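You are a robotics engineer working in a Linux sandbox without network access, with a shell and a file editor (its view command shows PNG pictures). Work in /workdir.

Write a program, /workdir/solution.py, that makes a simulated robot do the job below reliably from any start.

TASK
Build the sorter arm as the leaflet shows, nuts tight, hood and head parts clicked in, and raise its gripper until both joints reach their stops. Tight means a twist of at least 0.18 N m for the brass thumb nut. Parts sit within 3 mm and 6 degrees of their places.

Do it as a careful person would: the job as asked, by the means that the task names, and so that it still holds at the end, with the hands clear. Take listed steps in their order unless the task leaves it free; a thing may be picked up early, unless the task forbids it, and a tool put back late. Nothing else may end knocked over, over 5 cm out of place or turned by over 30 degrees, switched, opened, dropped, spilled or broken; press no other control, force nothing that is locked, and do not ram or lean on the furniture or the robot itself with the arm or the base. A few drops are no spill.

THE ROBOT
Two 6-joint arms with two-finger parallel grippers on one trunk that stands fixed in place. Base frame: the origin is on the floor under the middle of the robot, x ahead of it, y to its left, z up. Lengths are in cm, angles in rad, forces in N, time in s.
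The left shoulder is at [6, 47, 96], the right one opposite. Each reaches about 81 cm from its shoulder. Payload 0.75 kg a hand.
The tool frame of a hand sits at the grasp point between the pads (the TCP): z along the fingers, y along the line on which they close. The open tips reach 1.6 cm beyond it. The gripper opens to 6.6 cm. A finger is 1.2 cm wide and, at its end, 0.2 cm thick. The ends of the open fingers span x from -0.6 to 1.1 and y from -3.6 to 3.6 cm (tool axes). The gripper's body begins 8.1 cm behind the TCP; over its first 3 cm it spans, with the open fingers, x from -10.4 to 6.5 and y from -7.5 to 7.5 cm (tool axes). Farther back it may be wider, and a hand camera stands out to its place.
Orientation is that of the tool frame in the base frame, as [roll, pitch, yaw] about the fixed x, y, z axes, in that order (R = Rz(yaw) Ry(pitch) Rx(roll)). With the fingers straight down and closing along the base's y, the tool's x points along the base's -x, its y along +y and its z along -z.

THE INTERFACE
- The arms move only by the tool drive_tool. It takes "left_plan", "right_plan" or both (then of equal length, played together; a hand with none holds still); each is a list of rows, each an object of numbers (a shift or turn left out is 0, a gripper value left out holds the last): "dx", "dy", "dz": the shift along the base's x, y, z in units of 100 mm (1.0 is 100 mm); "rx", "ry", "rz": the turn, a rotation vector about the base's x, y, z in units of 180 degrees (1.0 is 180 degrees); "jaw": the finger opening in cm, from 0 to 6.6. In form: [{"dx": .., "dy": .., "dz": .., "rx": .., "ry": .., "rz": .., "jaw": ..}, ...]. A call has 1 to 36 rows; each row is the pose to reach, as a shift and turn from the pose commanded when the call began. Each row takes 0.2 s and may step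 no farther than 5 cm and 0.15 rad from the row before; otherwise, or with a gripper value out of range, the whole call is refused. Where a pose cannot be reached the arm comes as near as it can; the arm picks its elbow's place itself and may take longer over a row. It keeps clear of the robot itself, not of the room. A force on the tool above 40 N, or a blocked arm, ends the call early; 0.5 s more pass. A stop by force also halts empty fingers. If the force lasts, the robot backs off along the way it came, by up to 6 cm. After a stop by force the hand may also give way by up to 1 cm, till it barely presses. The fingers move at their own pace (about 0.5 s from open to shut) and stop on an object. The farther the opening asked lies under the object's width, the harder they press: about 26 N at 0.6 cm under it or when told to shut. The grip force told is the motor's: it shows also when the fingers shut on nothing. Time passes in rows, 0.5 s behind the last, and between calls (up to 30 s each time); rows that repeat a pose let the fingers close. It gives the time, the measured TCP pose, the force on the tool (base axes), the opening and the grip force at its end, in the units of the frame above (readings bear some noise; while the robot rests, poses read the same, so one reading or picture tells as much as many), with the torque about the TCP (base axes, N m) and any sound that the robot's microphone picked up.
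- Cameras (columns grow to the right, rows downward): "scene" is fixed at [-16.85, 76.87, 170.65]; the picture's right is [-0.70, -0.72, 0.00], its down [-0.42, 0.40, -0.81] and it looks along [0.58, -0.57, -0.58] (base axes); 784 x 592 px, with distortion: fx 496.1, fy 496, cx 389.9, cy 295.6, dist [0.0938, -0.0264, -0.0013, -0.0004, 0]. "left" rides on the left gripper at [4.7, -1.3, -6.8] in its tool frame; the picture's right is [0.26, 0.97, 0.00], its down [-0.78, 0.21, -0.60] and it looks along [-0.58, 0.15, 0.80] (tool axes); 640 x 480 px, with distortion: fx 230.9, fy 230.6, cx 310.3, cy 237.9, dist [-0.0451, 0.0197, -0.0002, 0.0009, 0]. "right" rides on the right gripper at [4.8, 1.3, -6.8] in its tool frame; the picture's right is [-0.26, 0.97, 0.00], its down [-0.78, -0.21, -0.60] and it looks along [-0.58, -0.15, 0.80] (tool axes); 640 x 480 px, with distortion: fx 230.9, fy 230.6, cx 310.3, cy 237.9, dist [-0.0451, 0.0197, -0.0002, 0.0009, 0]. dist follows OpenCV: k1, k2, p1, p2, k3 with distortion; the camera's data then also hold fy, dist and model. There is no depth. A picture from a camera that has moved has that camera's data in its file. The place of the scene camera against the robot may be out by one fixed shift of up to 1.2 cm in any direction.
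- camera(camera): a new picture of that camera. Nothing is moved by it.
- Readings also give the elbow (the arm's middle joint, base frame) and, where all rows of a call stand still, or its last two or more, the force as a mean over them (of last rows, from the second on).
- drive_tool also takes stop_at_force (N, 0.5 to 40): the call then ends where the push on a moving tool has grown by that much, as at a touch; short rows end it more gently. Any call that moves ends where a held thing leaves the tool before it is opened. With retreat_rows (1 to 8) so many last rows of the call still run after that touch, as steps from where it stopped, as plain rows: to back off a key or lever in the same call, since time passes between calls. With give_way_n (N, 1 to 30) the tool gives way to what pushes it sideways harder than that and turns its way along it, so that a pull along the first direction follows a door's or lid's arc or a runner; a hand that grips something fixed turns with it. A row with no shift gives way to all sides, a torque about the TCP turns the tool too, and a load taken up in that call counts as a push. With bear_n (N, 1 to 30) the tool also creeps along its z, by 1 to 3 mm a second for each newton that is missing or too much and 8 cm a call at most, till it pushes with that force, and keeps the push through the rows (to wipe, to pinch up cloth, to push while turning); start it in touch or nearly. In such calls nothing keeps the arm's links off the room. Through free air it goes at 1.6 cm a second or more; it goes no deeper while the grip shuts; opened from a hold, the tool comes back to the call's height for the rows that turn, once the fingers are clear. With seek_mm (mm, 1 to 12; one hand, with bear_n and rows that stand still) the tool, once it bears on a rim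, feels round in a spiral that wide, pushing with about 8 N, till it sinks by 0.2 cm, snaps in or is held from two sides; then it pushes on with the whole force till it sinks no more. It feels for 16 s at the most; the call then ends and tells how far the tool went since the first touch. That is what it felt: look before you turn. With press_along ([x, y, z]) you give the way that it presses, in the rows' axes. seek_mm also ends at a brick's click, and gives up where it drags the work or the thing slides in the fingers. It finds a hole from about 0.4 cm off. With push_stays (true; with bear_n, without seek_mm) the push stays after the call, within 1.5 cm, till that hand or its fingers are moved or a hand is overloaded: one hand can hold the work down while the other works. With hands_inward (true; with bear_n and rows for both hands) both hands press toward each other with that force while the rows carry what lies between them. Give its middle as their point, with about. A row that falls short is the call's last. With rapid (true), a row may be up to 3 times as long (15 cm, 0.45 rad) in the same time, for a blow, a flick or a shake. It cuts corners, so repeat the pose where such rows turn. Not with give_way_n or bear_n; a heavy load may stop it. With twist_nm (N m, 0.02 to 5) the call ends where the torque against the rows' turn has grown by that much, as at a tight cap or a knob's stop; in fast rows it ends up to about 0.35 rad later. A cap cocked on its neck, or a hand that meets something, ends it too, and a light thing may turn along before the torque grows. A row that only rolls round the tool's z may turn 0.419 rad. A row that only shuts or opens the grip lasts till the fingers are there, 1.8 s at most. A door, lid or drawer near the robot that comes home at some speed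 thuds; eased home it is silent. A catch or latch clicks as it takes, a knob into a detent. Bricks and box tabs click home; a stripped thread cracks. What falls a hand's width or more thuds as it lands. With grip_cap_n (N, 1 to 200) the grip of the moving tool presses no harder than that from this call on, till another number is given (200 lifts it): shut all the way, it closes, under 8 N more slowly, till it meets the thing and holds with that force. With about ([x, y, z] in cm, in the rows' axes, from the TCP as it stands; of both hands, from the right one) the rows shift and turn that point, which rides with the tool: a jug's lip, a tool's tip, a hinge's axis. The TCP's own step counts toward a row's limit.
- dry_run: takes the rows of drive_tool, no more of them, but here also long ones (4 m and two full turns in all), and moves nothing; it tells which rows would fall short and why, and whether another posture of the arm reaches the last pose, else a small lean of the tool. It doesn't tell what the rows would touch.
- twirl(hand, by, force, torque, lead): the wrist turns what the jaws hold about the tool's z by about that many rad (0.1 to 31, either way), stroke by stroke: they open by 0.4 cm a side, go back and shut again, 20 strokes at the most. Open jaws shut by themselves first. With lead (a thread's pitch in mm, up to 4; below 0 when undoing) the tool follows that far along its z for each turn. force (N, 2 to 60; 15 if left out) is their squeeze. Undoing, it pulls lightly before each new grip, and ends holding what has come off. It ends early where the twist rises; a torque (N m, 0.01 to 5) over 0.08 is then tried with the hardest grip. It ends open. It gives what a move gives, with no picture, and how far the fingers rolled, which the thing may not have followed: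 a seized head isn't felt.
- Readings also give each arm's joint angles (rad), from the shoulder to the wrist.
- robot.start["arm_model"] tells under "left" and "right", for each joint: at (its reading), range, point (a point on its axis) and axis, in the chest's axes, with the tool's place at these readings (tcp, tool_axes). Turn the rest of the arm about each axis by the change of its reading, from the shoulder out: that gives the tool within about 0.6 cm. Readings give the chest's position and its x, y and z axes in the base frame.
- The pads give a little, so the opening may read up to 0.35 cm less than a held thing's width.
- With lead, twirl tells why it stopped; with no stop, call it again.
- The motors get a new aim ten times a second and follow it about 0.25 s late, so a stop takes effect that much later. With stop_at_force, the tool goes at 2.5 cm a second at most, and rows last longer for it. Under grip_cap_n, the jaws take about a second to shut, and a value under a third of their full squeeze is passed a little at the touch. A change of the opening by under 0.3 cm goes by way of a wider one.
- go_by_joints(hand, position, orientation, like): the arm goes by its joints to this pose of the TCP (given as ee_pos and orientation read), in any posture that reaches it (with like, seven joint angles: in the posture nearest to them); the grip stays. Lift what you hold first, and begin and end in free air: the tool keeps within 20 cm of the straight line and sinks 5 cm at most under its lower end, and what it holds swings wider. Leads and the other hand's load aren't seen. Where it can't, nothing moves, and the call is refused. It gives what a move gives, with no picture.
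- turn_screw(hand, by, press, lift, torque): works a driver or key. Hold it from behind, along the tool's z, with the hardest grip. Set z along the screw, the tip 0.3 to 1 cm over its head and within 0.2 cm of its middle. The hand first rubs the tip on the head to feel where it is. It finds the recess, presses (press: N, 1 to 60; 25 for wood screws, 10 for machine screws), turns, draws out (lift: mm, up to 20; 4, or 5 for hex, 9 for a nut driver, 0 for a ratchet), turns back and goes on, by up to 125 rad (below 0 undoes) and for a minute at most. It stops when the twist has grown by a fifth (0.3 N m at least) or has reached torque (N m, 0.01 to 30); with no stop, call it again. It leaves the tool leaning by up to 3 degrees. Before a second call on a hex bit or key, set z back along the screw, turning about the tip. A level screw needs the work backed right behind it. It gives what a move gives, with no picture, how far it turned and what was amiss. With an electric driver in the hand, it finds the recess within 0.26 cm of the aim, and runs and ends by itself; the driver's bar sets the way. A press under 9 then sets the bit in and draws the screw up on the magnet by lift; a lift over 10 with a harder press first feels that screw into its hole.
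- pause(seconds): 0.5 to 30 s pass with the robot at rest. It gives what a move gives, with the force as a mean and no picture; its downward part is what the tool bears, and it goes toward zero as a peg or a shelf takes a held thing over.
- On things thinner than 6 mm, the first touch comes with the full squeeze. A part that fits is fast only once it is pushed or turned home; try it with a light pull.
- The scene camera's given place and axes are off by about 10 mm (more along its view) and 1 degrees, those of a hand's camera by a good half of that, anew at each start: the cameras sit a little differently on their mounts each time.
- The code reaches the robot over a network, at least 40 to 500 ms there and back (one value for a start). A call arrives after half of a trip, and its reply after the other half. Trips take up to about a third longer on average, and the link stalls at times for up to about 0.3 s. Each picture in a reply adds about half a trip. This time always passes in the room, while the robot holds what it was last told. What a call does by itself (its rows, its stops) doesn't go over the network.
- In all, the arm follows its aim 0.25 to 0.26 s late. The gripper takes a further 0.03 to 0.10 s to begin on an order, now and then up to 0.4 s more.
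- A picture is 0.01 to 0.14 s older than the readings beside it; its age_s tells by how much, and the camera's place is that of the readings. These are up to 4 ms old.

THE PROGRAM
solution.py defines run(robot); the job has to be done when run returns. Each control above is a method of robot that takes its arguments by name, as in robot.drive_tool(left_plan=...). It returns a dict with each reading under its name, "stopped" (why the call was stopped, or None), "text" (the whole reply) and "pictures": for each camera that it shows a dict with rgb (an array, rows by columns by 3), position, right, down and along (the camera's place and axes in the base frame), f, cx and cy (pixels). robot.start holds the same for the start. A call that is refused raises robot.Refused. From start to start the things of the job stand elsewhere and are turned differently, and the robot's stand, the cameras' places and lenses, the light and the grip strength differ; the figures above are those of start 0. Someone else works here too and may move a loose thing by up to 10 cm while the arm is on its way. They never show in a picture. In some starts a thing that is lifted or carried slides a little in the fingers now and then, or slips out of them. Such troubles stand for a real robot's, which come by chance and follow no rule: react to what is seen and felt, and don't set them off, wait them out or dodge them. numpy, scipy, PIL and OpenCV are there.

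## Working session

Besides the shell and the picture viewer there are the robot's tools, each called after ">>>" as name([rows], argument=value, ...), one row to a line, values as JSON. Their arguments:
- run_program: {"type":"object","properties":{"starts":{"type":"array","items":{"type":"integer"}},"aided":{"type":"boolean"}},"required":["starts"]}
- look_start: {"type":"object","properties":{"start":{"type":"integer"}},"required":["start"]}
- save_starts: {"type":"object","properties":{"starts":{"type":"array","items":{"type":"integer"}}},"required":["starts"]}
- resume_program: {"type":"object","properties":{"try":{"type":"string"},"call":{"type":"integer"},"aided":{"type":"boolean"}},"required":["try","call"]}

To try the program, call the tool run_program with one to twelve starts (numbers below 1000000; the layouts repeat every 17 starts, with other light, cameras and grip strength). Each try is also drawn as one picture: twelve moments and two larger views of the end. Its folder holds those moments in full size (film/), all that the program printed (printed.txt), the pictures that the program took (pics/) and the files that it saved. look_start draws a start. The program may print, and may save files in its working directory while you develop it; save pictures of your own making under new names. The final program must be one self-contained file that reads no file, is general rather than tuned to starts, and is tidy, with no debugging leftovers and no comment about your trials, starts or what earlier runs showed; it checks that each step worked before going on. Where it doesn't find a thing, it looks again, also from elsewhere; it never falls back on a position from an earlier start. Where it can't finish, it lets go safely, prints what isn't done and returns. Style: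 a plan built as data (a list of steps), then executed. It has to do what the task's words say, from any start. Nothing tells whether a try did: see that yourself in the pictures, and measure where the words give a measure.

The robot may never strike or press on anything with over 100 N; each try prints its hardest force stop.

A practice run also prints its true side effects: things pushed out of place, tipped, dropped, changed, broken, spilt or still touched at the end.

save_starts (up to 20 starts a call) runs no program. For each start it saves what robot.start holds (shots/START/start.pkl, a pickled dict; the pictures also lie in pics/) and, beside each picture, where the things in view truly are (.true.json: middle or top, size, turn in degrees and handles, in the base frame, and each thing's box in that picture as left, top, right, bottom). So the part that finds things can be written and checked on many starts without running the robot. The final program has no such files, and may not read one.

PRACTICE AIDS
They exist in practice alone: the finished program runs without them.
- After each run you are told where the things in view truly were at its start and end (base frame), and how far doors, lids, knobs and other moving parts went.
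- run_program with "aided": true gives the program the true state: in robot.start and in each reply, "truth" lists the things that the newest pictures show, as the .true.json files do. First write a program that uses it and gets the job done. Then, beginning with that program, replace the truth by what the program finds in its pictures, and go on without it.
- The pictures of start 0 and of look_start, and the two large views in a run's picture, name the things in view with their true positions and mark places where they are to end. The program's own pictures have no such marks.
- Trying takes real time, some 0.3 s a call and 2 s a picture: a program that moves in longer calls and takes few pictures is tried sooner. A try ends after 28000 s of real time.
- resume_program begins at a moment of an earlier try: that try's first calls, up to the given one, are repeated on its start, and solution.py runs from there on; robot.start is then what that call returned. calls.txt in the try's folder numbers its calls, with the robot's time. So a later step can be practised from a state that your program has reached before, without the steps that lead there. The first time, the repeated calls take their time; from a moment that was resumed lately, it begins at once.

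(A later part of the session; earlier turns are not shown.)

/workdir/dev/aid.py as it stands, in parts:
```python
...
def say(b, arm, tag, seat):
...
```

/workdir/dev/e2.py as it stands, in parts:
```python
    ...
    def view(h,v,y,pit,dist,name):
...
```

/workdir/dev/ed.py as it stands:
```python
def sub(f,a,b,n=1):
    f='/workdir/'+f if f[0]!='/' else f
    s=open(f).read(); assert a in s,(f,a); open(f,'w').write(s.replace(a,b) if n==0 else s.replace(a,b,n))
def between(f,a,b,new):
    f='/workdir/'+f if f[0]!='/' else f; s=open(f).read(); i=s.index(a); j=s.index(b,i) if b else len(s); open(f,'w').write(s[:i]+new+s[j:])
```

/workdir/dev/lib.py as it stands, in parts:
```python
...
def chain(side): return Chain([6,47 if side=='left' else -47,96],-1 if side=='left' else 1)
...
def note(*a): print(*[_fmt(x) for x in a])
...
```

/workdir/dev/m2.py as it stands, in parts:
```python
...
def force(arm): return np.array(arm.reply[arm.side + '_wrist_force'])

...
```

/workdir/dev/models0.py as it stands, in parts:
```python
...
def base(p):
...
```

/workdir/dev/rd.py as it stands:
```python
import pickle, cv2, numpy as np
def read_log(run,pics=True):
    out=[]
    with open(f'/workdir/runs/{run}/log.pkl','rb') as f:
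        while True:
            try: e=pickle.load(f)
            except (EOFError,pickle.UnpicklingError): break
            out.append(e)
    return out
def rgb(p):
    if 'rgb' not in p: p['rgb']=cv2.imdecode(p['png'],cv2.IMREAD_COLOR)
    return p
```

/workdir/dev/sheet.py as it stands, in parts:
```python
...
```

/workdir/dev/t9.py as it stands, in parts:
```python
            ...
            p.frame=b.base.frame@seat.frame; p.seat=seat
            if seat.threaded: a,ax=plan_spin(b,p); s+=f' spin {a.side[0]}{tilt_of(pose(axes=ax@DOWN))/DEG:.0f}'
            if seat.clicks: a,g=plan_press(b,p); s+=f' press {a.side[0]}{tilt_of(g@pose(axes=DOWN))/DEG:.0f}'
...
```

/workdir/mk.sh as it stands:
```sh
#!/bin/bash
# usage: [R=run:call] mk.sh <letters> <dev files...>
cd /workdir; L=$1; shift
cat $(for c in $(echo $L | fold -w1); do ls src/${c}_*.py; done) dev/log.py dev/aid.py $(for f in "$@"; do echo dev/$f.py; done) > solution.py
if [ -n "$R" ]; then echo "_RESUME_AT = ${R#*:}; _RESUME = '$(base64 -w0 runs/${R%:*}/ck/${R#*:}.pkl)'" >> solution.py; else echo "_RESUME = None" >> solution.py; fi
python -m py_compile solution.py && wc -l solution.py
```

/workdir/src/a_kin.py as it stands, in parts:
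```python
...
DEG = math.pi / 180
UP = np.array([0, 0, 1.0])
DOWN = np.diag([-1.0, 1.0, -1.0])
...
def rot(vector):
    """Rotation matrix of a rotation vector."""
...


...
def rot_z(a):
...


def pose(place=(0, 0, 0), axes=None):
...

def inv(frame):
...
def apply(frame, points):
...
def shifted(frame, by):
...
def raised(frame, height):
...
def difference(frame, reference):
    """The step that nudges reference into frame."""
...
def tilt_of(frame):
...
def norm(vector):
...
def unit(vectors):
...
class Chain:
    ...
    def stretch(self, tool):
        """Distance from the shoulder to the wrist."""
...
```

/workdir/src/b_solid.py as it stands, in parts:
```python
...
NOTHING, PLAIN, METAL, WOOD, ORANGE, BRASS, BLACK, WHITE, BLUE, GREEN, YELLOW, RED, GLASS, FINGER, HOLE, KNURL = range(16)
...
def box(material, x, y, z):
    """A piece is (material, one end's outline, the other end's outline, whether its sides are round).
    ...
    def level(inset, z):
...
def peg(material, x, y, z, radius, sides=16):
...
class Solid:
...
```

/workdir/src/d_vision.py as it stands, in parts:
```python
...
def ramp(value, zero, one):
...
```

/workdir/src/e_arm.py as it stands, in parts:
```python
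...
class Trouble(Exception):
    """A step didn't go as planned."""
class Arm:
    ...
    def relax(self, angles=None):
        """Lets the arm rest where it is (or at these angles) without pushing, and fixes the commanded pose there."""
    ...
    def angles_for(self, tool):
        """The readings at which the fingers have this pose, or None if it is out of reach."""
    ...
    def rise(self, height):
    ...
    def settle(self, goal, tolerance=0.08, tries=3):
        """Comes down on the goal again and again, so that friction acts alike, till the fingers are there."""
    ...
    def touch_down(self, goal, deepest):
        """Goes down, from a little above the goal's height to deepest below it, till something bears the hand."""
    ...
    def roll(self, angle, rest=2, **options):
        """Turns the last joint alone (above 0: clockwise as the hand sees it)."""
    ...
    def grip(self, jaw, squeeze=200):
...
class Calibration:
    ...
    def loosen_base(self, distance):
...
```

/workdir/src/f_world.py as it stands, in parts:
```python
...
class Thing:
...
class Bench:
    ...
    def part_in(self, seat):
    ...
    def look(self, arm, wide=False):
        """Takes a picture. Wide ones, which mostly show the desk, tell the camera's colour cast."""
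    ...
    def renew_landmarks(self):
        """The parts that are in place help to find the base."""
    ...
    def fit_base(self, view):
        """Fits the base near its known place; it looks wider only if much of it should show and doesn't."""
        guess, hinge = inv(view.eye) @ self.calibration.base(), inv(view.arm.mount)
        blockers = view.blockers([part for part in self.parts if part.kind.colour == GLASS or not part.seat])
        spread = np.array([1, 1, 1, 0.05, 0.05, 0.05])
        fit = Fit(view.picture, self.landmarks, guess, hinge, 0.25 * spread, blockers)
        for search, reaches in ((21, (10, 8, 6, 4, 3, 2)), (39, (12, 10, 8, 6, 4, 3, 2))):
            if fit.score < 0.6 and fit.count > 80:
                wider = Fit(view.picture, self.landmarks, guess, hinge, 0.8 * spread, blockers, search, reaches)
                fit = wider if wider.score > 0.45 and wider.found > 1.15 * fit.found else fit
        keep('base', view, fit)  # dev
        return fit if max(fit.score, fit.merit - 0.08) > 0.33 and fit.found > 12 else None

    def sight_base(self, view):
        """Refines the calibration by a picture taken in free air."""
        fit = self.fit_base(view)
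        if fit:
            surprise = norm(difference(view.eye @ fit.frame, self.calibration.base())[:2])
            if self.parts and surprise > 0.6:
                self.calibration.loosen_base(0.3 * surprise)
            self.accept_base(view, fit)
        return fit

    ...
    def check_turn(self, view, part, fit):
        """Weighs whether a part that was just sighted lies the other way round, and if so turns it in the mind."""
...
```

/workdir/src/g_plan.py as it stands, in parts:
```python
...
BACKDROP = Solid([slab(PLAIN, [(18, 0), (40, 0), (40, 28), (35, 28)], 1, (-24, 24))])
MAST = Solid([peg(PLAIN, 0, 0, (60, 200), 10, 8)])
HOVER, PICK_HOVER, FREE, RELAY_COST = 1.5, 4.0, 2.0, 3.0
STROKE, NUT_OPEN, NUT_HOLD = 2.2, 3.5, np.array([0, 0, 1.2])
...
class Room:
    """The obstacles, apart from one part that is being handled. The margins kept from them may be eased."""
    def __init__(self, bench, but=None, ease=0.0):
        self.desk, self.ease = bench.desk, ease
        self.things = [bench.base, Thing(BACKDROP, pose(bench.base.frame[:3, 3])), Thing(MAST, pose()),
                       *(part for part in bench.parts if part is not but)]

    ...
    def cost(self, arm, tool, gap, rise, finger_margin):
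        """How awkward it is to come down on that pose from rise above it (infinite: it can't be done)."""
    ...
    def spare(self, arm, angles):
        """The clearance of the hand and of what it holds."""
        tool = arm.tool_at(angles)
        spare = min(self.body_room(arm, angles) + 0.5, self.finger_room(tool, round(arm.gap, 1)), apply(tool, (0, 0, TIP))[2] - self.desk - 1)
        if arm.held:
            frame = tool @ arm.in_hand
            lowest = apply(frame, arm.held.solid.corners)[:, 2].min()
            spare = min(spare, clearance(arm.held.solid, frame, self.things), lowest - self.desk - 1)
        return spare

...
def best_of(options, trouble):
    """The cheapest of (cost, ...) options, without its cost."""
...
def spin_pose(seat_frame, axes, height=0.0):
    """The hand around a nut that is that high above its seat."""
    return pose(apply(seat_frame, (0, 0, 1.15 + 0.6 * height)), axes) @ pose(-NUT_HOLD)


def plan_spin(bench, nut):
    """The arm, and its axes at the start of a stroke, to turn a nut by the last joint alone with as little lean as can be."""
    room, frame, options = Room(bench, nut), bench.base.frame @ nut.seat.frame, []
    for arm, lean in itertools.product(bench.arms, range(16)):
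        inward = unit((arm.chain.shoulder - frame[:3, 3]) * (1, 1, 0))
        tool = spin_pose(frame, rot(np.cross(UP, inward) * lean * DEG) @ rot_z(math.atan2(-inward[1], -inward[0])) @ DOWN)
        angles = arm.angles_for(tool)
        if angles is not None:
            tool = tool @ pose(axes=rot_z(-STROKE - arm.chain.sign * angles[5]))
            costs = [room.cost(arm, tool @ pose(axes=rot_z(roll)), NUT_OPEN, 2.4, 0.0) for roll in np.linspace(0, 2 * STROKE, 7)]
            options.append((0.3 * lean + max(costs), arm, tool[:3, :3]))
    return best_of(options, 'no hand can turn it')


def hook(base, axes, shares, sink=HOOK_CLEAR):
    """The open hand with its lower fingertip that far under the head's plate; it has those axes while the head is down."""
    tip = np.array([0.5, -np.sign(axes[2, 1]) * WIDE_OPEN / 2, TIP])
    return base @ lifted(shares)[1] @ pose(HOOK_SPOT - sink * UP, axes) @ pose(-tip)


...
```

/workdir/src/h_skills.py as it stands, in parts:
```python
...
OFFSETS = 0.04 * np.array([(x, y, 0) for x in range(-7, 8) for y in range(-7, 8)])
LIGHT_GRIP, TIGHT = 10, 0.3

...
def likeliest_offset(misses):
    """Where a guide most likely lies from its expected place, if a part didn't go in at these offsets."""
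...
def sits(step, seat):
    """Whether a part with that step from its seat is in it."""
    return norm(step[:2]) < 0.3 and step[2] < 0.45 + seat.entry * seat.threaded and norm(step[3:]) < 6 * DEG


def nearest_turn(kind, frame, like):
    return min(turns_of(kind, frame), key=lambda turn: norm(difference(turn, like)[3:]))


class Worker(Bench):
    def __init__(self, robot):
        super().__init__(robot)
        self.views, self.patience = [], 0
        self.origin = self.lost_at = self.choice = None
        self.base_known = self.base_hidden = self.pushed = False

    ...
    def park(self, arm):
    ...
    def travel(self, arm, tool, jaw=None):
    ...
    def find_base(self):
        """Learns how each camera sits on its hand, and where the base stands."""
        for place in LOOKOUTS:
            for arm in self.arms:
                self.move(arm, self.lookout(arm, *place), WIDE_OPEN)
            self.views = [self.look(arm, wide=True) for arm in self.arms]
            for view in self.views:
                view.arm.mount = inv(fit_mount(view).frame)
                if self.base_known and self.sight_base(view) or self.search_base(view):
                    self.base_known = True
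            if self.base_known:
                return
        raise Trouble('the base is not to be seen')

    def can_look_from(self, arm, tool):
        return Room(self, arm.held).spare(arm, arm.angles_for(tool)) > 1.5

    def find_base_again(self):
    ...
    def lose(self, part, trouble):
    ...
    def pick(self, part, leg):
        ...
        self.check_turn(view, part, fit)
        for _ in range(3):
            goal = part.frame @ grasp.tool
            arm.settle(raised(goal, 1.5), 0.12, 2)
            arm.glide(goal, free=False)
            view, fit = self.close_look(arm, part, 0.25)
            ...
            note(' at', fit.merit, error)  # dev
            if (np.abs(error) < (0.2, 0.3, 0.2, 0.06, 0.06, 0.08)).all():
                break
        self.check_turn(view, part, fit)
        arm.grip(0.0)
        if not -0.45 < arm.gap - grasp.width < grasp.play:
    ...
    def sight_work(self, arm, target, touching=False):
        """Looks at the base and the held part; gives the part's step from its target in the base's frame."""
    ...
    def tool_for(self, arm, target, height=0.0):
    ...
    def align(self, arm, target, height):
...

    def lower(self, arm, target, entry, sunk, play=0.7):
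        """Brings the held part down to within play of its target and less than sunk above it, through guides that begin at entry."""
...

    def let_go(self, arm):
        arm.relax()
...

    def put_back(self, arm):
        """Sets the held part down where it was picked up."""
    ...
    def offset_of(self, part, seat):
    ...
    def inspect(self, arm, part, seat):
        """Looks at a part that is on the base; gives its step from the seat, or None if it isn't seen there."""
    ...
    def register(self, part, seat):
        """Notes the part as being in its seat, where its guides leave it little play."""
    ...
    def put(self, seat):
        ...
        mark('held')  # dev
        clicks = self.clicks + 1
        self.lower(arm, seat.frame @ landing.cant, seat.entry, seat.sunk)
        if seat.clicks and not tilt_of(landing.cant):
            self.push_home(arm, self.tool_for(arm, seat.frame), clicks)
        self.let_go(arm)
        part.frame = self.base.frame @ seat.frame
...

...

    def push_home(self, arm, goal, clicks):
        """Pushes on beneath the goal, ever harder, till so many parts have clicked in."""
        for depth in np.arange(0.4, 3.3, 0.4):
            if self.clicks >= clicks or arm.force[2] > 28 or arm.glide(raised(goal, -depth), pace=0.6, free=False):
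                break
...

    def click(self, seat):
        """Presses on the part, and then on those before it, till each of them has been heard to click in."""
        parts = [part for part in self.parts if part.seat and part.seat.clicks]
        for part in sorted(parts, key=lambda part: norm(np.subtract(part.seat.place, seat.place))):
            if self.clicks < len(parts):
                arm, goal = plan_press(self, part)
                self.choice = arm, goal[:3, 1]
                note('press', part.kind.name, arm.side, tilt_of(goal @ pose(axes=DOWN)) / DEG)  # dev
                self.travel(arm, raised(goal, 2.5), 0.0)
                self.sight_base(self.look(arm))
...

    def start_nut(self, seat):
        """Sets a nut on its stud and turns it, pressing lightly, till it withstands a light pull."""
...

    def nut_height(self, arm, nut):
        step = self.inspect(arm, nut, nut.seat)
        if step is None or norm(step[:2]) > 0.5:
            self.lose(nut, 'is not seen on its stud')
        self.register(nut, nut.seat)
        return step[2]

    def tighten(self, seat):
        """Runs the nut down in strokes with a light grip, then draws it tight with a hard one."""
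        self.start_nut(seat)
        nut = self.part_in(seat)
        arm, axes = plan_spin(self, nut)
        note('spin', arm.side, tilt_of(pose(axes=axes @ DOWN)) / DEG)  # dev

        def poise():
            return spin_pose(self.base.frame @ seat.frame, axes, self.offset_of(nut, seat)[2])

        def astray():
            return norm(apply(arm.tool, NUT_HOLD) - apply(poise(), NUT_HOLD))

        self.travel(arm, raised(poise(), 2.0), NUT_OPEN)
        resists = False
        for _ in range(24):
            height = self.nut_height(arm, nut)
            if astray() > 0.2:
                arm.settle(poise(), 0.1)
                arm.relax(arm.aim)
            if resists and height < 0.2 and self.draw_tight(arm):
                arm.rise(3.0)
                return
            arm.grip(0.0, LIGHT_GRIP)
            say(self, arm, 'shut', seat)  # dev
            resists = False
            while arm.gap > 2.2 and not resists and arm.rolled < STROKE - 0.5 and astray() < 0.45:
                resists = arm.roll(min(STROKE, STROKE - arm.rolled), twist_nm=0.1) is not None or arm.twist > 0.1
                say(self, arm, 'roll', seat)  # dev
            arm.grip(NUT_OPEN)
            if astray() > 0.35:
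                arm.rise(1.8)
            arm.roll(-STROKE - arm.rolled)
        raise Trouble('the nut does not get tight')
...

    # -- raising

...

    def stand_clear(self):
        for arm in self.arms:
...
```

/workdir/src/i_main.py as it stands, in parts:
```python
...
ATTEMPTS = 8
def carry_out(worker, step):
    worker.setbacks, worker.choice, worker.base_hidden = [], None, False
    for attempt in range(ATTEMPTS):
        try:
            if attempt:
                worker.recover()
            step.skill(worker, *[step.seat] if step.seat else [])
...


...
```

```bash
cd /workdir; cat runs/026_start110/printed.txt | cut -c1-260 | head -12; grep -v "head pan" runs/024_start109/notes.txt | sed -n '/wrist servo left\|wrist servo right/,$p' | head -60 | cut -c1-130; cd dev; python - <<'E'
from lib import *
L=read_log('024_start109')
print([ (e['n'],e['r'].get('heard')) for e in L if e['r'].get('heard')])
E
```

```text
0 87.52 [-2.0, -1.2, 2.6] [([47.4, 0.8, 86.5], None), ([47.5, 3.3, 87.8], -0.0), ([47.4, 15.3, 89.7], -0.0)] None
1 87.55 [-0.1, -1.3, 1.0] [([47.4, 0.8, 86.5], None), ([47.5, 3.3, 87.8], 0.0), ([47.4, 15.3, 89.7], -0.0)] None
2 87.57 [0.4, 1.5, -1.6] [([47.4, 0.8, 86.5], None), ([47.5, 3.3, 87.8], 0.1), ([47.4, 15.3, 89.7], -0.0)] None
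3 87.65 [1.4, 1.8, -1.8] [([47.4, 0.7, 86.6], None), ([47.5, 3.3, 87.8], 0.2), ([47.4, 15.3, 89.7], -0.0)] None
4 87.83 [1.0, 0.6, -3.0] [([47.4, 0.6, 86.8], None), ([47.5, 3.2, 87.9], 1.2), ([47.4, 15.3, 89.7], 0.0)] None
5 88.05 [-1.1, -0.3, -2.4] [([47.4, 0.4, 87.0], None), ([47.5, 3.1, 88.0], 2.0), ([47.4, 15.3, 89.7], 0.0)] None
6 88.39 [-0.3, -1.4, -1.0] [([47.4, 0.3, 87.3], None), ([47.5, 3.1, 88.0], 2.1), ([47.4, 15.3, 89.7], 0.0)] None
7 88.44 [-0.2, -0.3, -1.1] [([47.4, 0.3, 87.4], None), ([47.5, 3.1, 88.0], 2.1), ([47.4, 15.3, 89.7], -0.0)] None
8 88.82 [-1.2, -2.0, -0.9] [([47.2, 0.4, 87.8], None), ([47.5, 3.1, 88.0], 2.1), ([47.4, 15.3, 89.7], -0.0)] None
758 wrist servo right -0/-3 1.34 
763  turn 0.87 0.66 80.07 43.80
766  at 0.83 [-0.2 -0.7 -0.1|-0.1 -0.1 0.2]
766  turn 0.83 0.60 83.49 40.46
769  held 0.96 [0.3 -0.0 -0.1|-0.0 -0.5 0.2] -0.09
769 MARK 15 held
771   see 0.80 0.93 [-3.9 -1.7 23.0|-0.1 -0.1 0.5] T[-4.0 -2.0 23.0|t2 0.0] F0
775   see 0.84 0.93 [0.1 1.8 14.8|0.5 0.4 -0.2] T[0.0 1.0 15.0|t1 -1.0] F1
779   touch 0.80 0.83 [-0.1 -0.1 0.0|0.0 -0.1 -0.2] T[-1.0 -1.0 0.0|t1 0.0] F11
783  done 0.77 [0.1 -0.2 0.5|-0.1 0.5 -0.7] T[0.0 -1.0 1.0|t0 0.0]
783 MARK 16 step
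783 MARK 17 step
783 wrist camera right -0/0 0.09 
787  turn 1.00 0.90 67.84 47.19
789  at 0.99 [-0.6 0.5 -1.0|-0.1 -0.1 -0.0]
789  turn 0.99 0.91 80.55 56.46
792  held 0.98 [-0.0 0.1 0.3|0.0 -0.1 0.0] -0.08
792 MARK 17 held
794   see 0.78 0.96 [-0.3 -0.0 23.2|-0.1 0.2 -0.2] T[-1.1 0.0 24.0|t1 0.0] F1
797   see 0.76 0.95 [0.0 0.0 13.8|0.3 0.1 0.2] T[-1.1 -1.0 15.0|t1 0.0] F2
801   touch 0.78 0.97 [0.1 -0.3 -0.7|-0.1 0.1 -0.3] T[-1.1 -1.0 0.0|t1 0.0] F13
805  done 1.00 [0.4 -0.5 0.4|0.0 0.2 0.2] T[-0.1 -1.0 1.0|t1 0.0]
805 MARK 18 step
805 MARK 19 step
805 claw right -0/0 0.78 
807 TROUBLE claw in its place the claw is not where it was
807 MARK 19 trouble
816 stock 13
816 claw right 180/0 1.01 
821  turn 0.96 0.38 80.94 -5.59
824  at 0.93 [-0.6 1.2 -0.0|-0.5 -0.1 -0.2]
824  turn 0.93 0.30 84.10 -27.87
827  held 1.04 [0.2 0.1 0.1|0.1 -0.2 0.5] 0.01
827 MARK 19 held
830   see 0.71 0.82 [-0.0 -1.4 21.9|0.2 -0.1 0.5] T[-0.3 -2.0 21.0|t0 0.0] F-1
833   see 0.69 0.66 [-0.4 -0.1 12.9|-0.0 0.2 -0.2] T[-0.3 -1.0 12.0|t1 0.0] F0
836   touch 0.74 0.84 [-1.0 0.3 2.1|0.4 0.4 -0.2] T[-1.3 -1.0 0.0|t0 -1.0] F4
840  done 0.97 [-1.4 0.5 2.6|0.2 -0.1 -0.2] T[-1.3 -1.0 0.0|t0 -1.0]
840 MARK 20 step
840 MARK 21 step
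840 lift right [-1.00 0.00 -0.09] 1.00
843  head 0.73 133.74 [0.00 0.00] [3.73 -17.64 7.52] sort [41.6, 6.2, 81.4] fore 0.0
845  head 0.72 159.24 [0.00 0.00] [3.75 -17.55 7.64] sort [41.6, 6.2, 81.4] fore -0.0
845 MARK 21 side
847  under [-2.50 -1.50 2.50] [0.2 0.4 -0.1|-0.2 -0.1 0.3] sort [41.6, 6.2, 81.4] fore -0.0
850  over 0.30 [-3.60 -5.40 -2.50] 0.32 -0.14 sort [41.6, 6.2, 81.4] fore 24.7 uppe 30.0
852  over 0.60 [-5.60 -6.50 -3.70] 0.07 -0.07 sort [41.6, 6.2, 81.4] fore 25.0 uppe 30.0
854  over 0.90 [-8.30 -10.30 -5.70] 0.03 -0.04 sort [41.6, 6.2, 81.4] fore 25.0 uppe 30.0
857  head 0.69 123.64 [30.00 25.00] [0.10 -0.05 -0.17] sort [41.6, 6.2, 81.4] fore 25.0 uppe 30.0
857 MARK 22 step
858 MARK 23 step
858 FINISHED
[(757, 'snap'), (778, 'snap'), (800, 'snap'), (835, 'snap')]
```

```bash
cd /workdir; cp -r src src_bak6; cd dev; cat > e40.py <<'E'
from ed import *
g,h,f,i='src/g_plan.py','src/h_skills.py','src/f_world.py','src/i_main.py'
sub(g,"MAST = Solid([peg(PLAIN, 0, 0, (60, 200), 10, 8)])","TRUNK = Solid([peg(PLAIN, 0, 0, (60, 200), 10, 8), box(PLAIN, (-30, 18), 60, (78, 85))])")
sub(g,"Thing(MAST, pose())","Thing(TRUNK, pose())")
sub(g,"(0, 0, 1.15 + 0.6 * height)","(0, 0, 1.0 + 0.6 * height)")
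between(g,"def plan_spin(","def hook(",'''def plan_spin(bench, nut):
    """The arm, its axes at the start of a stroke and half the stroke, to turn a nut by the last joint alone.
    A hand that has to lean makes short strokes, in which its fingertips stay about level."""
    room, frame, options = Room(bench, nut), bench.base.frame @ nut.seat.frame, []
    for arm, lean in itertools.product(bench.arms, range(19)):
        inward = unit((arm.chain.shoulder - frame[:3, 3]) * (1, 1, 0))
        tool = spin_pose(frame, rot(np.cross(UP, inward) * lean * DEG) @ rot_z(math.atan2(-inward[1], -inward[0])) @ DOWN)
        angles, stroke = arm.angles_for(tool), min(STROKE, 9 / max(lean, 1))
        if angles is not None:
            tool = tool @ pose(axes=rot_z(-stroke - arm.chain.sign * angles[5]))
            costs = [room.cost(arm, tool @ pose(axes=rot_z(roll)), NUT_OPEN, 2.4, -0.1) for roll in np.linspace(0, 2 * stroke, 7)]
            options.append((0.3 * lean + max(costs) + 2 * ramp(arm.chain.stretch(tool), 58, 60), arm, tool[:3, :3], stroke))
    return best_of(options, 'no hand can turn it')


''')
sub(f,"fit = wider if wider.score > 0.45 and wider.found > 1.15 * fit.found else fit","fit = wider if wider.score > min(0.45, fit.score + 0.25) and wider.found > 1.15 * fit.found else fit")
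sub(f,"surprise = norm(difference(view.eye @ fit.frame, self.calibration.base())[:2])","surprise = norm(difference(view.eye @ fit.frame, self.calibration.base()) * (1, 1, 0, 0, 0, 15))")
sub(h,"LIGHT_GRIP, TIGHT = 10, 0.3","""PICK_TOLERANCE = np.array([0.2, 0.3, 0.2, 0.06, 0.06, 0.08])
# Twists as read at the wrist, which adds about 0.03 N m of its own friction.
LIGHT_GRIP, SNUG, TIGHT, WELL_TIGHT = 10, 0.1, 0.225, 0.265""")
sub(h,"return norm(step[:2]) < 0.3 and step[2]","return norm(step[:2]) < 0.3 + 0.7 * seat.threaded and step[2]")
sub(h,"def nearest_turn(",'''def off_nut(arm, goal):
    return apply(arm.tool, NUT_HOLD) - apply(goal, NUT_HOLD)


def nearest_turn(''')
sub(h,"self.views, self.patience = [], 0","self.views, self.attempt, self.patience = [], 0, 0")
sub(h,"""            if (np.abs(error) < (0.2, 0.3, 0.2, 0.06, 0.06, 0.08)).all():
                break
        self.check_turn(view, part, fit)
""","""            if (np.abs(error) < PICK_TOLERANCE).all():
                break
        self.check_turn(view, part, fit)
        if (np.abs(error) > (2 + 0.5 * self.attempt) * PICK_TOLERANCE).any():
            raise Trouble(f'the fingers do not get round the {part.kind.name}')
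""")
between(h,"    def lower(","    def let_go(",'''    def lower(self, arm, target, entry, sunk, play=0.7, snaps=False):
        """Brings the held part down to within play of its target and less than sunk above it, through guides that
        begin at entry. One that should snap in, and doesn't under a light push, is set in anew a few times."""
        self.travel(arm, self.tool_for(arm, target, entry + HOVER))
        self.sight_work(arm, target)
        clicks, misses = self.clicks, []
        for _ in range(7):
            aim = shifted(target, likeliest_offset(misses) * min(1.0, play / 0.4))
            self.align(arm, aim, entry + 0.6)
            arm.touch_down(self.tool_for(arm, aim, entry - 0.4), entry + 0.6)
            error = self.sight_work(arm, target, touching=True)
            inside = error[2] < sunk and norm(error[:2]) < play
            if inside and snaps:
                self.push_home(arm, self.tool_for(arm, target), clicks + 1, 13 + 4 * len(misses))
            if self.clicks > clicks or inside and (not snaps or len(misses) > 3):
                return
            misses.append(error[:2])
            arm.relax()
            if self.clicks > clicks:
                return
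        raise Trouble(f'the {arm.held.kind.name} does not go into its place')

''')
sub(h,"""        clicks = self.clicks + 1
        self.lower(arm, seat.frame @ landing.cant, seat.entry, seat.sunk)
        if seat.clicks and not tilt_of(landing.cant):
            self.push_home(arm, self.tool_for(arm, seat.frame), clicks)
""","""        self.lower(arm, seat.frame @ landing.cant, seat.entry, seat.sunk, snaps=seat.clicks and not tilt_of(landing.cant))
""")
sub(h,"def push_home(self, arm, goal, clicks):","def push_home(self, arm, goal, clicks, force=28):")
sub(h,"arm.force[2] > 28 or","arm.force[2] > force or")
sub(h,'''till each of them has been heard to click in."""
''','''till each of them has been heard to click in.
        If that fails twice, the part is taken out and set in anew."""
        self.put(seat)
''')
sub(h,"""        if self.clicks < len(parts):
            raise Trouble(f'the {seat.kind} does not click in')""","""        if self.clicks < len(parts):
            if self.attempt % 2:
                self.part_in(seat).seat = None
                self.renew_landmarks()
            raise Trouble(f'the {seat.kind} does not click in')""")
between(h,"    def nut_height(","    # -- raising",'''    def nut_height(self, arm, nut):
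        frame, seat = inv(self.base.frame) @ nut.frame, nut.seat
        step = self.inspect(arm, nut, seat)
        if step is None or norm(step[:2]) > 0.5:
            nut.frame, nut.surprises = self.base.frame @ frame, nut.surprises + 1
            if nut.surprises > 3:
                self.lose(nut, 'is not on its stud')
            raise Trouble('the nut is not seen on its stud')
        self.register(nut, seat)
        return step[2]

    def tighten(self, seat):
        """Runs the nut down in strokes with a light grip, then draws it tight with a hard one."""
        self.start_nut(seat)
        nut = self.part_in(seat)
        arm, axes, stroke = plan_spin(self, nut)
        note('spin', arm.side, tilt_of(pose(axes=axes @ DOWN)) / DEG, stroke)  # dev

        def poise():
            return spin_pose(self.base.frame @ seat.frame, axes, self.offset_of(nut, seat)[2])

        self.travel(arm, raised(poise(), 2.0), NUT_OPEN)
        resists, wanted = False, WELL_TIGHT
        for _ in range(int(25 / stroke) + 12):
            height, goal = self.nut_height(arm, nut), poise()
            self.surround(arm, goal)
            if resists and height < 0.3:
                twist = self.draw_tight(arm, goal, wanted)
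                if twist > wanted:
                    self.release_nut(arm, goal)
                    arm.rise(3.0)
                    return
                resists = twist > SNUG
                wanted = max(TIGHT, wanted - 0.01 * (twist > TIGHT - 0.04))
            else:
                resists = self.run_down(arm, goal, stroke)
            self.release_nut(arm, goal)
            arm.roll(-stroke - arm.rolled)
        raise Trouble('the nut does not get tight')

    def surround(self, arm, goal):
        """Brings the open fingers round the nut and lets the arm rest there."""
        for _ in range(4):
            offset = off_nut(arm, goal)
            if norm(offset[:2]) < 0.18 and -0.25 < offset[2] < 0.18:
                break
            arm.settle(goal, 0.1)
            arm.relax(arm.aim)

    def has_nut(self, arm, goal):
        return arm.gap > 2.3 and norm(off_nut(arm, goal) * (1, 1, 0.8)) < 0.35

    def run_down(self, arm, goal, stroke):
        """Makes one stroke with a light grip; tells whether the nut resists."""
        arm.grip(0.0, LIGHT_GRIP)
        say(self, arm, 'shut', self.stud)  # dev
        while self.has_nut(arm, goal) and arm.rolled < 0.8 * stroke:
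            stopped = arm.roll(min(STROKE / 2, stroke - arm.rolled), twist_nm=SNUG)
            say(self, arm, 'roll', self.stud)  # dev
            if stopped or arm.twist > SNUG:
                return True
        return False

    def draw_tight(self, arm, goal, wanted):
        """Turns on in small steps with the hardest grip, till the nut withstands the wanted twist or the fingers slip.
        Gives the highest twist that lasted over three readings."""
        arm.grip(0.0)
        twists, best = [0.0, 0.0], 0.0
        while best <= wanted and len(twists) < 22 and self.has_nut(arm, goal) and not arm.roll(0.03, rest=4):
            note('  tight', f'{arm.angles[5]:.3f} lag {arm.angles[5] - arm.aim[5]:.3f} tw {arm.twist:.3f}', arm.gap, arm.force, off_nut(arm, goal) * 10)  # dev
            twists.append(arm.twist)
            best = max(best, np.mean(twists[-3:]))
            if arm.twist < best - 0.12 or len(twists) > 10 and best < 0.7 * SNUG:
                break
        arm.relax()
        return best

    def release_nut(self, arm, goal):
        """Opens the fingers; if they have strayed from the nut, they get above it."""
        if arm.gap < 2.0:
            arm.rise(1.8)
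        arm.grip(NUT_OPEN)
        if norm(off_nut(arm, goal)[:2]) > 0.35 and off_nut(arm, goal)[2] < 1.0:
            arm.rise(1.8)

''')
sub(h,"""        note('spin', arm.side""","""        self.stud = seat  # dev
        note('spin', arm.side""")
between(h,"        if self.base_known:\n            for arm in self.arms:\n                view","    def stand_clear",'''        if self.base_known:
            self.calibration.loosen_base(0.15)
            fits = (self.sight_base(self.look(arm)) for arm in self.arms)
            if not any(fit and fit.score > 0.55 and fit.found > 60 for fit in fits):
                self.find_base_again()

''')
sub(h,"""            if arm.held:
                self.put_back(arm)
        for arm in self.arms:
            self.park(arm)""","""            if arm.held and self.attempt < 4:
                self.put_back(arm)
            elif arm.held:
                arm.touch_down(arm.tool, arm.tool[2, 3] - self.desk)
                self.let_go(arm)
        for arm in self.arms:
            self.park(arm)""")
sub(i,"""    for attempt in range(ATTEMPTS):
        try:
            if attempt:""","""    for attempt in range(ATTEMPTS):
        worker.attempt = attempt
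        try:
            if attempt:""")
E
python e40.py; cd ..; grep -n "MAST" src/* dev/*.py | head; sed -i 's/a,ax=plan_spin(b,p)/a,ax,_=plan_spin(b,p)/' dev/t9.py; cd dev; (python t9.py 0 1 2 3 4 5 6 7 8 > ../v/t9a.txt &) ; python t9.py 15 9 10 11 12 13 14 16; cat ../v/t9a.txt
```

```text
dev/e40.py:3:sub(g,"MAST = Solid([peg(PLAIN, 0, 0, (60, 200), 10, 8)])","TRUNK = Solid([peg(PLAIN, 0, 0, (60, 200), 10, 8), box(PLAIN, (-30, 18), 60, (78, 85))])")
dev/e40.py:4:sub(g,"Thing(MAST, pose())","Thing(TRUNK, pose())")
15 tuvo r180/-20=3.3 | bary r180/20=9.4>(5,7) l-0/-15=4.6 | lavo l90/3=0.8 | lavo l-90/10=3.4>(-9,7) r-90/0=0.9 | stap l-0/0=1.0 | stap l180/10=2.0 | thut l180/3=1.1 spin r0 | thut l90/0=6.5[21s]>(-9,7) r180/0=1.0 spin r0 | serd r-90/0=7.8>(-9,7) l90/15=3.1 | hood r-0/20=9.5[14s]>(8,7) l180/20=5.5 press l10 | wrvo r90/0=3.0>(-9,7) l-0/0=1.4 press l0 | wrra r180/0=2.3>(-9,7) l180/0=0.4 press l0 | claw r180/0=6.5[8s]>(-9,7) l-0/0=1.5 press l0 | lift l [-0.96  0.26 -0.09] -1.0 82s
9 tuvo r-90/0=5.6>(12,-6) l180/-45=3.9 | bary r-0/-3=1.6 | lavo l-90/0=0.8 | lavo l90/3=0.7 | stap l-0/3=1.0 | stap l-0/0=1.0 | thut l-0/0=0.2 spin l0 | thut l-0/0=0.9 spin l0 | serd r90/20=1.1 | hood r180/30=4.6 press l20 | wrvo r-0/0=1.1 press r0 | wrra r-0/0=0.2 press r0 | claw r-0/0=0.8 press r0 | lift r [-1.    0.   -0.09] 1.0 22s
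10 tuvo r90/0=4.4>(12,-6) l180/-30=2.3 | bary r-0/-3=1.7 | lavo l-90/0=0.9 | lavo l90/3=0.9 | stap l-0/6=1.1 | stap l-0/0=1.0 | thut l-0/0=0.0 spin l0 | thut l-0/0=0.0 spin l0 | serd r90/25=1.0 | hood r180/30=4.6 press l20 | wrvo r180/15=1.4 press r10 | wrra r-0/-6=0.5 press r10 | claw r180/0=0.7 press r0 | lift r [ 0.    0.98 -0.17] -1.0 15s
11 tuvo r90/20=8.5>(2,-6) l90/30=5.6 | bary r-0/-3=1.7 | lavo l-90/15=5.8 | lavo l-90/0=0.9 | stap l-0/30=2.7 | stap l-0/0=1.2 | thut l30/10=2.2 spin l12 | thut l-0/0=0.1 spin l0 | serd r-0/0=3.3>(12,-6) r90/25=1.0 | hood r180/30=4.6 press r20 | wrvo r180/15=1.8 press r10 | wrra r180/15=0.6 press r10 | claw absent | lift r [-0.96  0.26 -0.09] 1.0 14s
12 tuvo r-0/30=4.3>(-9,-4) l180/-20=1.1 | bary r-0/-3=1.6 | lavo l-90/10=2.7 | lavo l90/3=0.8 | stap l-0/15=1.3 | stap l-0/0=1.0 | thut l-0/0=0.2 spin l0 | thut l-0/0=0.9 spin l0 | serd r-0/20=3.6>(12,-6) r90/20=1.3 | hood r180/30=4.7 press r20 | wrvo r-0/0=1.2 press r0 | wrra r180/0=0.2 press r0 | claw r-0/0=0.9 press r0 | lift r [-1.    0.   -0.09] 1.0 20s
13 tuvo r-90/0=3.3>(12,-6) l180/-20=1.2 | bary r-0/-3=1.6 | lavo l90/3=0.7 | lavo l90/3=0.8 | stap l-0/0=1.0 | stap l-0/0=1.0 | thut l-0/0=0.1 spin l0 | thut l-0/-3=0.7 spin l0 | serd r-0/0=3.1>(12,-6) l90/20=1.2 | hood r180/30=4.7 press l20 | wrvo r180/15=1.6 press r10 | wrra r-0/-10=0.4 press r10 | claw r180/0=0.7 press r0 | lift r [-0.49  0.85 -0.17] -1.0 21s
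14 tuvo r-90/0=3.3>(12,-6) l180/-20=1.2 | bary r-0/-3=1.5 | lavo l-90/0=0.7 | lavo l90/3=0.7 | stap l-0/0=1.0 | stap l-0/0=1.0 | thut l-0/0=0.0 spin l0 | thut l-0/0=0.3 spin l0 | serd r-90/-30=2.4 | hood r180/30=4.7 press l20 | wrvo r180/15=1.5 press r10 | wrra r180/10=0.3 press r10 | claw r-0/0=0.8 press r0 | lift r [-0.49  0.85 -0.17] -1.0 18s
16 tuvo r-90/-10=3.8>(12,-6) l180/-20=1.3 | bary r-0/-3=1.7 | lavo l90/3=0.7 | lavo l90/3=0.9 | stap l-0/0=1.0 | stap l-0/0=1.0 | thut l-0/0=0.9 spin l0 | thut l-0/-15=4.3 spin l0 | serd r90/20=1.1 | hood r180/30=4.5 press l20 | wrvo r-0/-3=1.4 press r0 | wrra r-0/0=0.2 press r0 | claw r-0/6=1.4 press r0 | lift r [-0.96 -0.26 -0.09] 1.0 25s
0 tuvo r-90/-10=4.5>(12,-6) l180/-20=1.6 | bary r-0/-10=2.3 | lavo l90/-3=2.1 | lavo l90/3=0.7 | stap l-0/20=1.5 | stap l-0/0=1.2 | thut l-0/0=0.3 spin l0 | thut l-0/0=0.3 spin l0 | serd r180/20=4.6>(12,-6) l90/25=1.4 | hood r180/30=4.8 press l20 | wrvo r90/40=2.2 press r30 | wrra r180/30=2.5 press r30 | claw r180/30=1.6 press r20 | lift r [-0.26  0.96 -0.09] -1.0 15s
1 tuvo r-90/0=5.2>(12,-6) l180/-35=3.2 | bary r-0/-3=1.6 | lavo l-90/10=3.6 | lavo l90/3=0.7 | stap l-0/30=1.9 | stap l-0/0=1.1 | thut l30/3=1.2 spin l5 | thut l-0/0=0.2 spin l0 | serd r90/35=1.6 | hood r180/30=4.7 press l20 | wrvo r90/40=1.9 press r20 | wrra r180/25=0.9 press r20 | claw r180/15=1.1 press r10 | lift r [ 0.    0.98 -0.17] -1.0 13s
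2 tuvo r-0/30=4.4>(-9,-5) l180/-20=1.1 | bary r-0/-3=1.7 | lavo l-90/6=3.4 | lavo l90/3=0.8 | stap l-0/20=1.4 | stap l-0/0=1.0 | thut l-0/0=0.5 spin l1 | thut l-0/0=0.0 spin l0 | serd r90/25=1.1 | hood r180/30=4.6 press r20 | wrvo r180/3=1.1 press r0 | wrra r-0/0=0.1 press r0 | claw r-0/0=0.6 press r0 | lift r [-1.    0.   -0.09] 1.0 15s
3 tuvo r-90/0=4.2>(12,-6) l180/-30=2.3 | bary r-0/-3=1.7 | lavo l-90/0=0.9 | lavo l-90/0=0.7 | stap l-0/6=1.1 | stap l-0/0=1.0 | thut l-0/0=0.0 spin l0 | thut l-0/0=0.1 spin l0 | serd r90/25=1.1 | hood r180/30=4.7 press l20 | wrvo r90/-20=4.8>(12,-6) r180/20=1.9 press r10 | wrra r180/10=0.2 press r10 | claw r-0/0=0.7 press r0 | lift r [ 0.    0.98 -0.17] -1.0 17s
4 tuvo r90/0=3.5>(12,-6) l180/-20=1.5 | bary r-0/-3=1.7 | lavo l-90/0=0.6 | lavo l90/3=0.7 | stap l-0/0=1.0 | stap l-0/0=1.0 | thut l-0/0=0.0 spin l0 | thut l-0/0=0.0 spin l0 | serd r180/0=3.4>(12,-6) r90/20=1.0 | hood r180/30=4.5 press l20 | wrvo r-0/0=1.2 press r0 | wrra r-0/0=0.2 press r0 | claw r-0/0=0.8 press r0 | lift r [-1.    0.   -0.09] 1.0 16s
5 tuvo r90/20=8.4>(2,-6) l90/30=5.6 | bary r-0/-3=1.5 | lavo l-90/15=6.0 | lavo l90/3=0.7 | stap l-0/30=2.8 | stap l-0/0=1.1 | thut l-120/-10=2.2 spin l12 | thut l-0/0=0.0 spin l0 | serd r-0/0=3.2>(12,-6) r90/25=1.0 | hood r180/30=4.6 press r20 | wrvo r180/20=1.7 press r10 | wrra r180/15=0.6 press r10 | claw r-0/-3=0.8 press r10 | lift r [-0.96  0.26 -0.09] 1.0 15s
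6 tuvo r90/0=3.4>(12,-6) l180/-20=1.2 | bary r-0/-3=1.6 | lavo l-90/0=0.7 | lavo l90/3=0.8 | stap l-0/0=1.0 | stap l-0/0=1.0 | thut l-0/0=0.0 spin l0 | thut l-0/0=0.0 spin l0 | serd r-90/0=3.1>(12,-6) l90/20=1.2 | hood r180/30=4.7 press l20 | wrvo r90/40=1.9 press r10 | wrra r180/10=0.5 press r10 | claw r180/0=0.7 press r0 | lift r [-0.49  0.85 -0.17] -1.0 18s
7 tuvo r-90/0=3.2>(12,-6) l180/-20=1.5 | bary r-0/-3=1.7 | lavo l90/3=0.7 | lavo l-90/0=1.0 | stap l-0/0=1.0 | stap l-0/0=1.0 | thut l-0/0=0.0 spin l0 | thut l-0/0=0.0 spin l0 | serd r90/20=0.9 | hood r-0/-30=4.7 press l20 | wrvo r-0/-3=1.3 press r0 | wrra r-0/0=0.0 press r0 | claw r-0/0=0.8 press r0 | lift r [-1.    0.   -0.09] 1.0 16s
8 tuvo r180/0=4.1>(12,-6) l180/-20=1.3 | bary r-0/-3=1.6 | lavo l-90/0=0.7 | lavo l90/3=0.7 | stap l-0/0=1.0 | stap l-0/0=1.0 | thut l-0/0=0.0 spin l0 | thut l-0/0=0.0 spin l0 | serd r90/40=2.4 | hood r180/30=4.7 press l20 | wrvo r180/25=1.9 press r20 | wrra r180/20=0.7 press r20 | claw r-0/-10=1.2 press r10 | lift r [-0.25  0.95 -0.17] -1.0 15s
```

```bash
cd /workdir; for n in 10 12 17; do printf '\n\ndef run(robot):\n    execute(robot, PLAN[:%s])\n' $n > dev/p$n.py; done; R=024_start113:236 ./mk.sh abcdefghi p10
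```

```text
2412 solution.py
```

>>> resume_program(try="024_start113", call=236, aided=true)

```text
start 113: the program ran to its end; ended at 966 s after 302 calls; force stops 0; side effects: none; picture: runs/029_start113/film.png
truly, at the start (base frame, cm): sorter arm base middle [51.5, 1.1, 81.4], turned -90.0 degrees; large servo middle [46.7, 41.7, 76.6], turned -90.0 degrees; servo strap middle [54.1, 39.5, 76.5], turned -90.0 degrees; large servo middle [45.9, 32.0, 76.6], turned 166.0 degrees; servo strap middle [59.1, 39.5, 76.5], turned -90.0 degrees; turret servo middle [47.5, -21.8, 78.4], turned -90.0 degrees; servo board middle [56.5, -24.0, 77.0], turned -91.0 degrees; battery pack middle [44.3, -31.0, 76.4], turned -91.0 degrees; brass thumb nut middle [53.1, 27.5, 76.1], turned -90.0 degrees; brass thumb nut middle [49.4, 53.8, 75.7], turned 68.0 degrees; board hood middle [49.7, -55.6, 76.5], turned -102.0 degrees; wrist servo middle [55.3, -34.0, 77.0], turned 104.0 degrees; wrist camera middle [56.9, -50.9, 77.2], turned 104.0 degrees; claw gripper middle [48.0, -40.1, 76.5], turned -91.0 degrees; upper arm middle [52.5, 5.2, 89.7], turned to -0.0 degrees (shut 0.0, open 30.0); forearm middle [52.5, -6.8, 87.8], turned to -0.0 degrees (shut 0.0, open 25.0)
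truly, at the end (base frame, cm): sorter arm base middle [51.4, 1.1, 81.4], turned -90.0 degrees; large servo middle [57.1, 9.9, 83.5], turned 90.0 degrees; servo strap middle [56.3, 10.1, 85.1], turned -111.0 degrees; large servo middle [47.5, 9.8, 83.5], turned -90.0 degrees; servo strap middle [46.6, 9.7, 85.1], turned 90.0 degrees; turret servo middle [49.4, -3.8, 78.4], turned -174.0 degrees; servo board middle [56.5, -24.0, 77.0], turned -91.0 degrees; battery pack middle [45.5, -10.7, 78.1], turned -90.0 degrees; brass thumb nut middle [53.1, 27.5, 76.1], turned -90.0 degrees; brass thumb nut middle [58.1, 15.1, 86.1], turned 163.0 degrees; board hood middle [49.7, -55.6, 76.5], turned -102.0 degrees; wrist servo middle [55.3, -34.0, 77.0], turned 104.0 degrees; wrist camera middle [56.9, -50.9, 77.2], turned 104.0 degrees; claw gripper middle [48.0, -40.1, 76.5], turned -91.0 degrees; upper arm middle [52.4, 5.2, 89.7], turned to -0.0 degrees (shut 0.0, open 30.0); vented controller lid middle [70.9, 22.8, 78.4], turned -61.0 degrees
truly, parts that move: upper arm turns from 0 (shut) to 30 (open) degrees: -0 at the start, -0 to -0 on the way, -0 at the end; forearm turns from 0 (shut) to 25 (open) degrees: -0 at the start, -0 to -0 on the way, -0 at the end
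```

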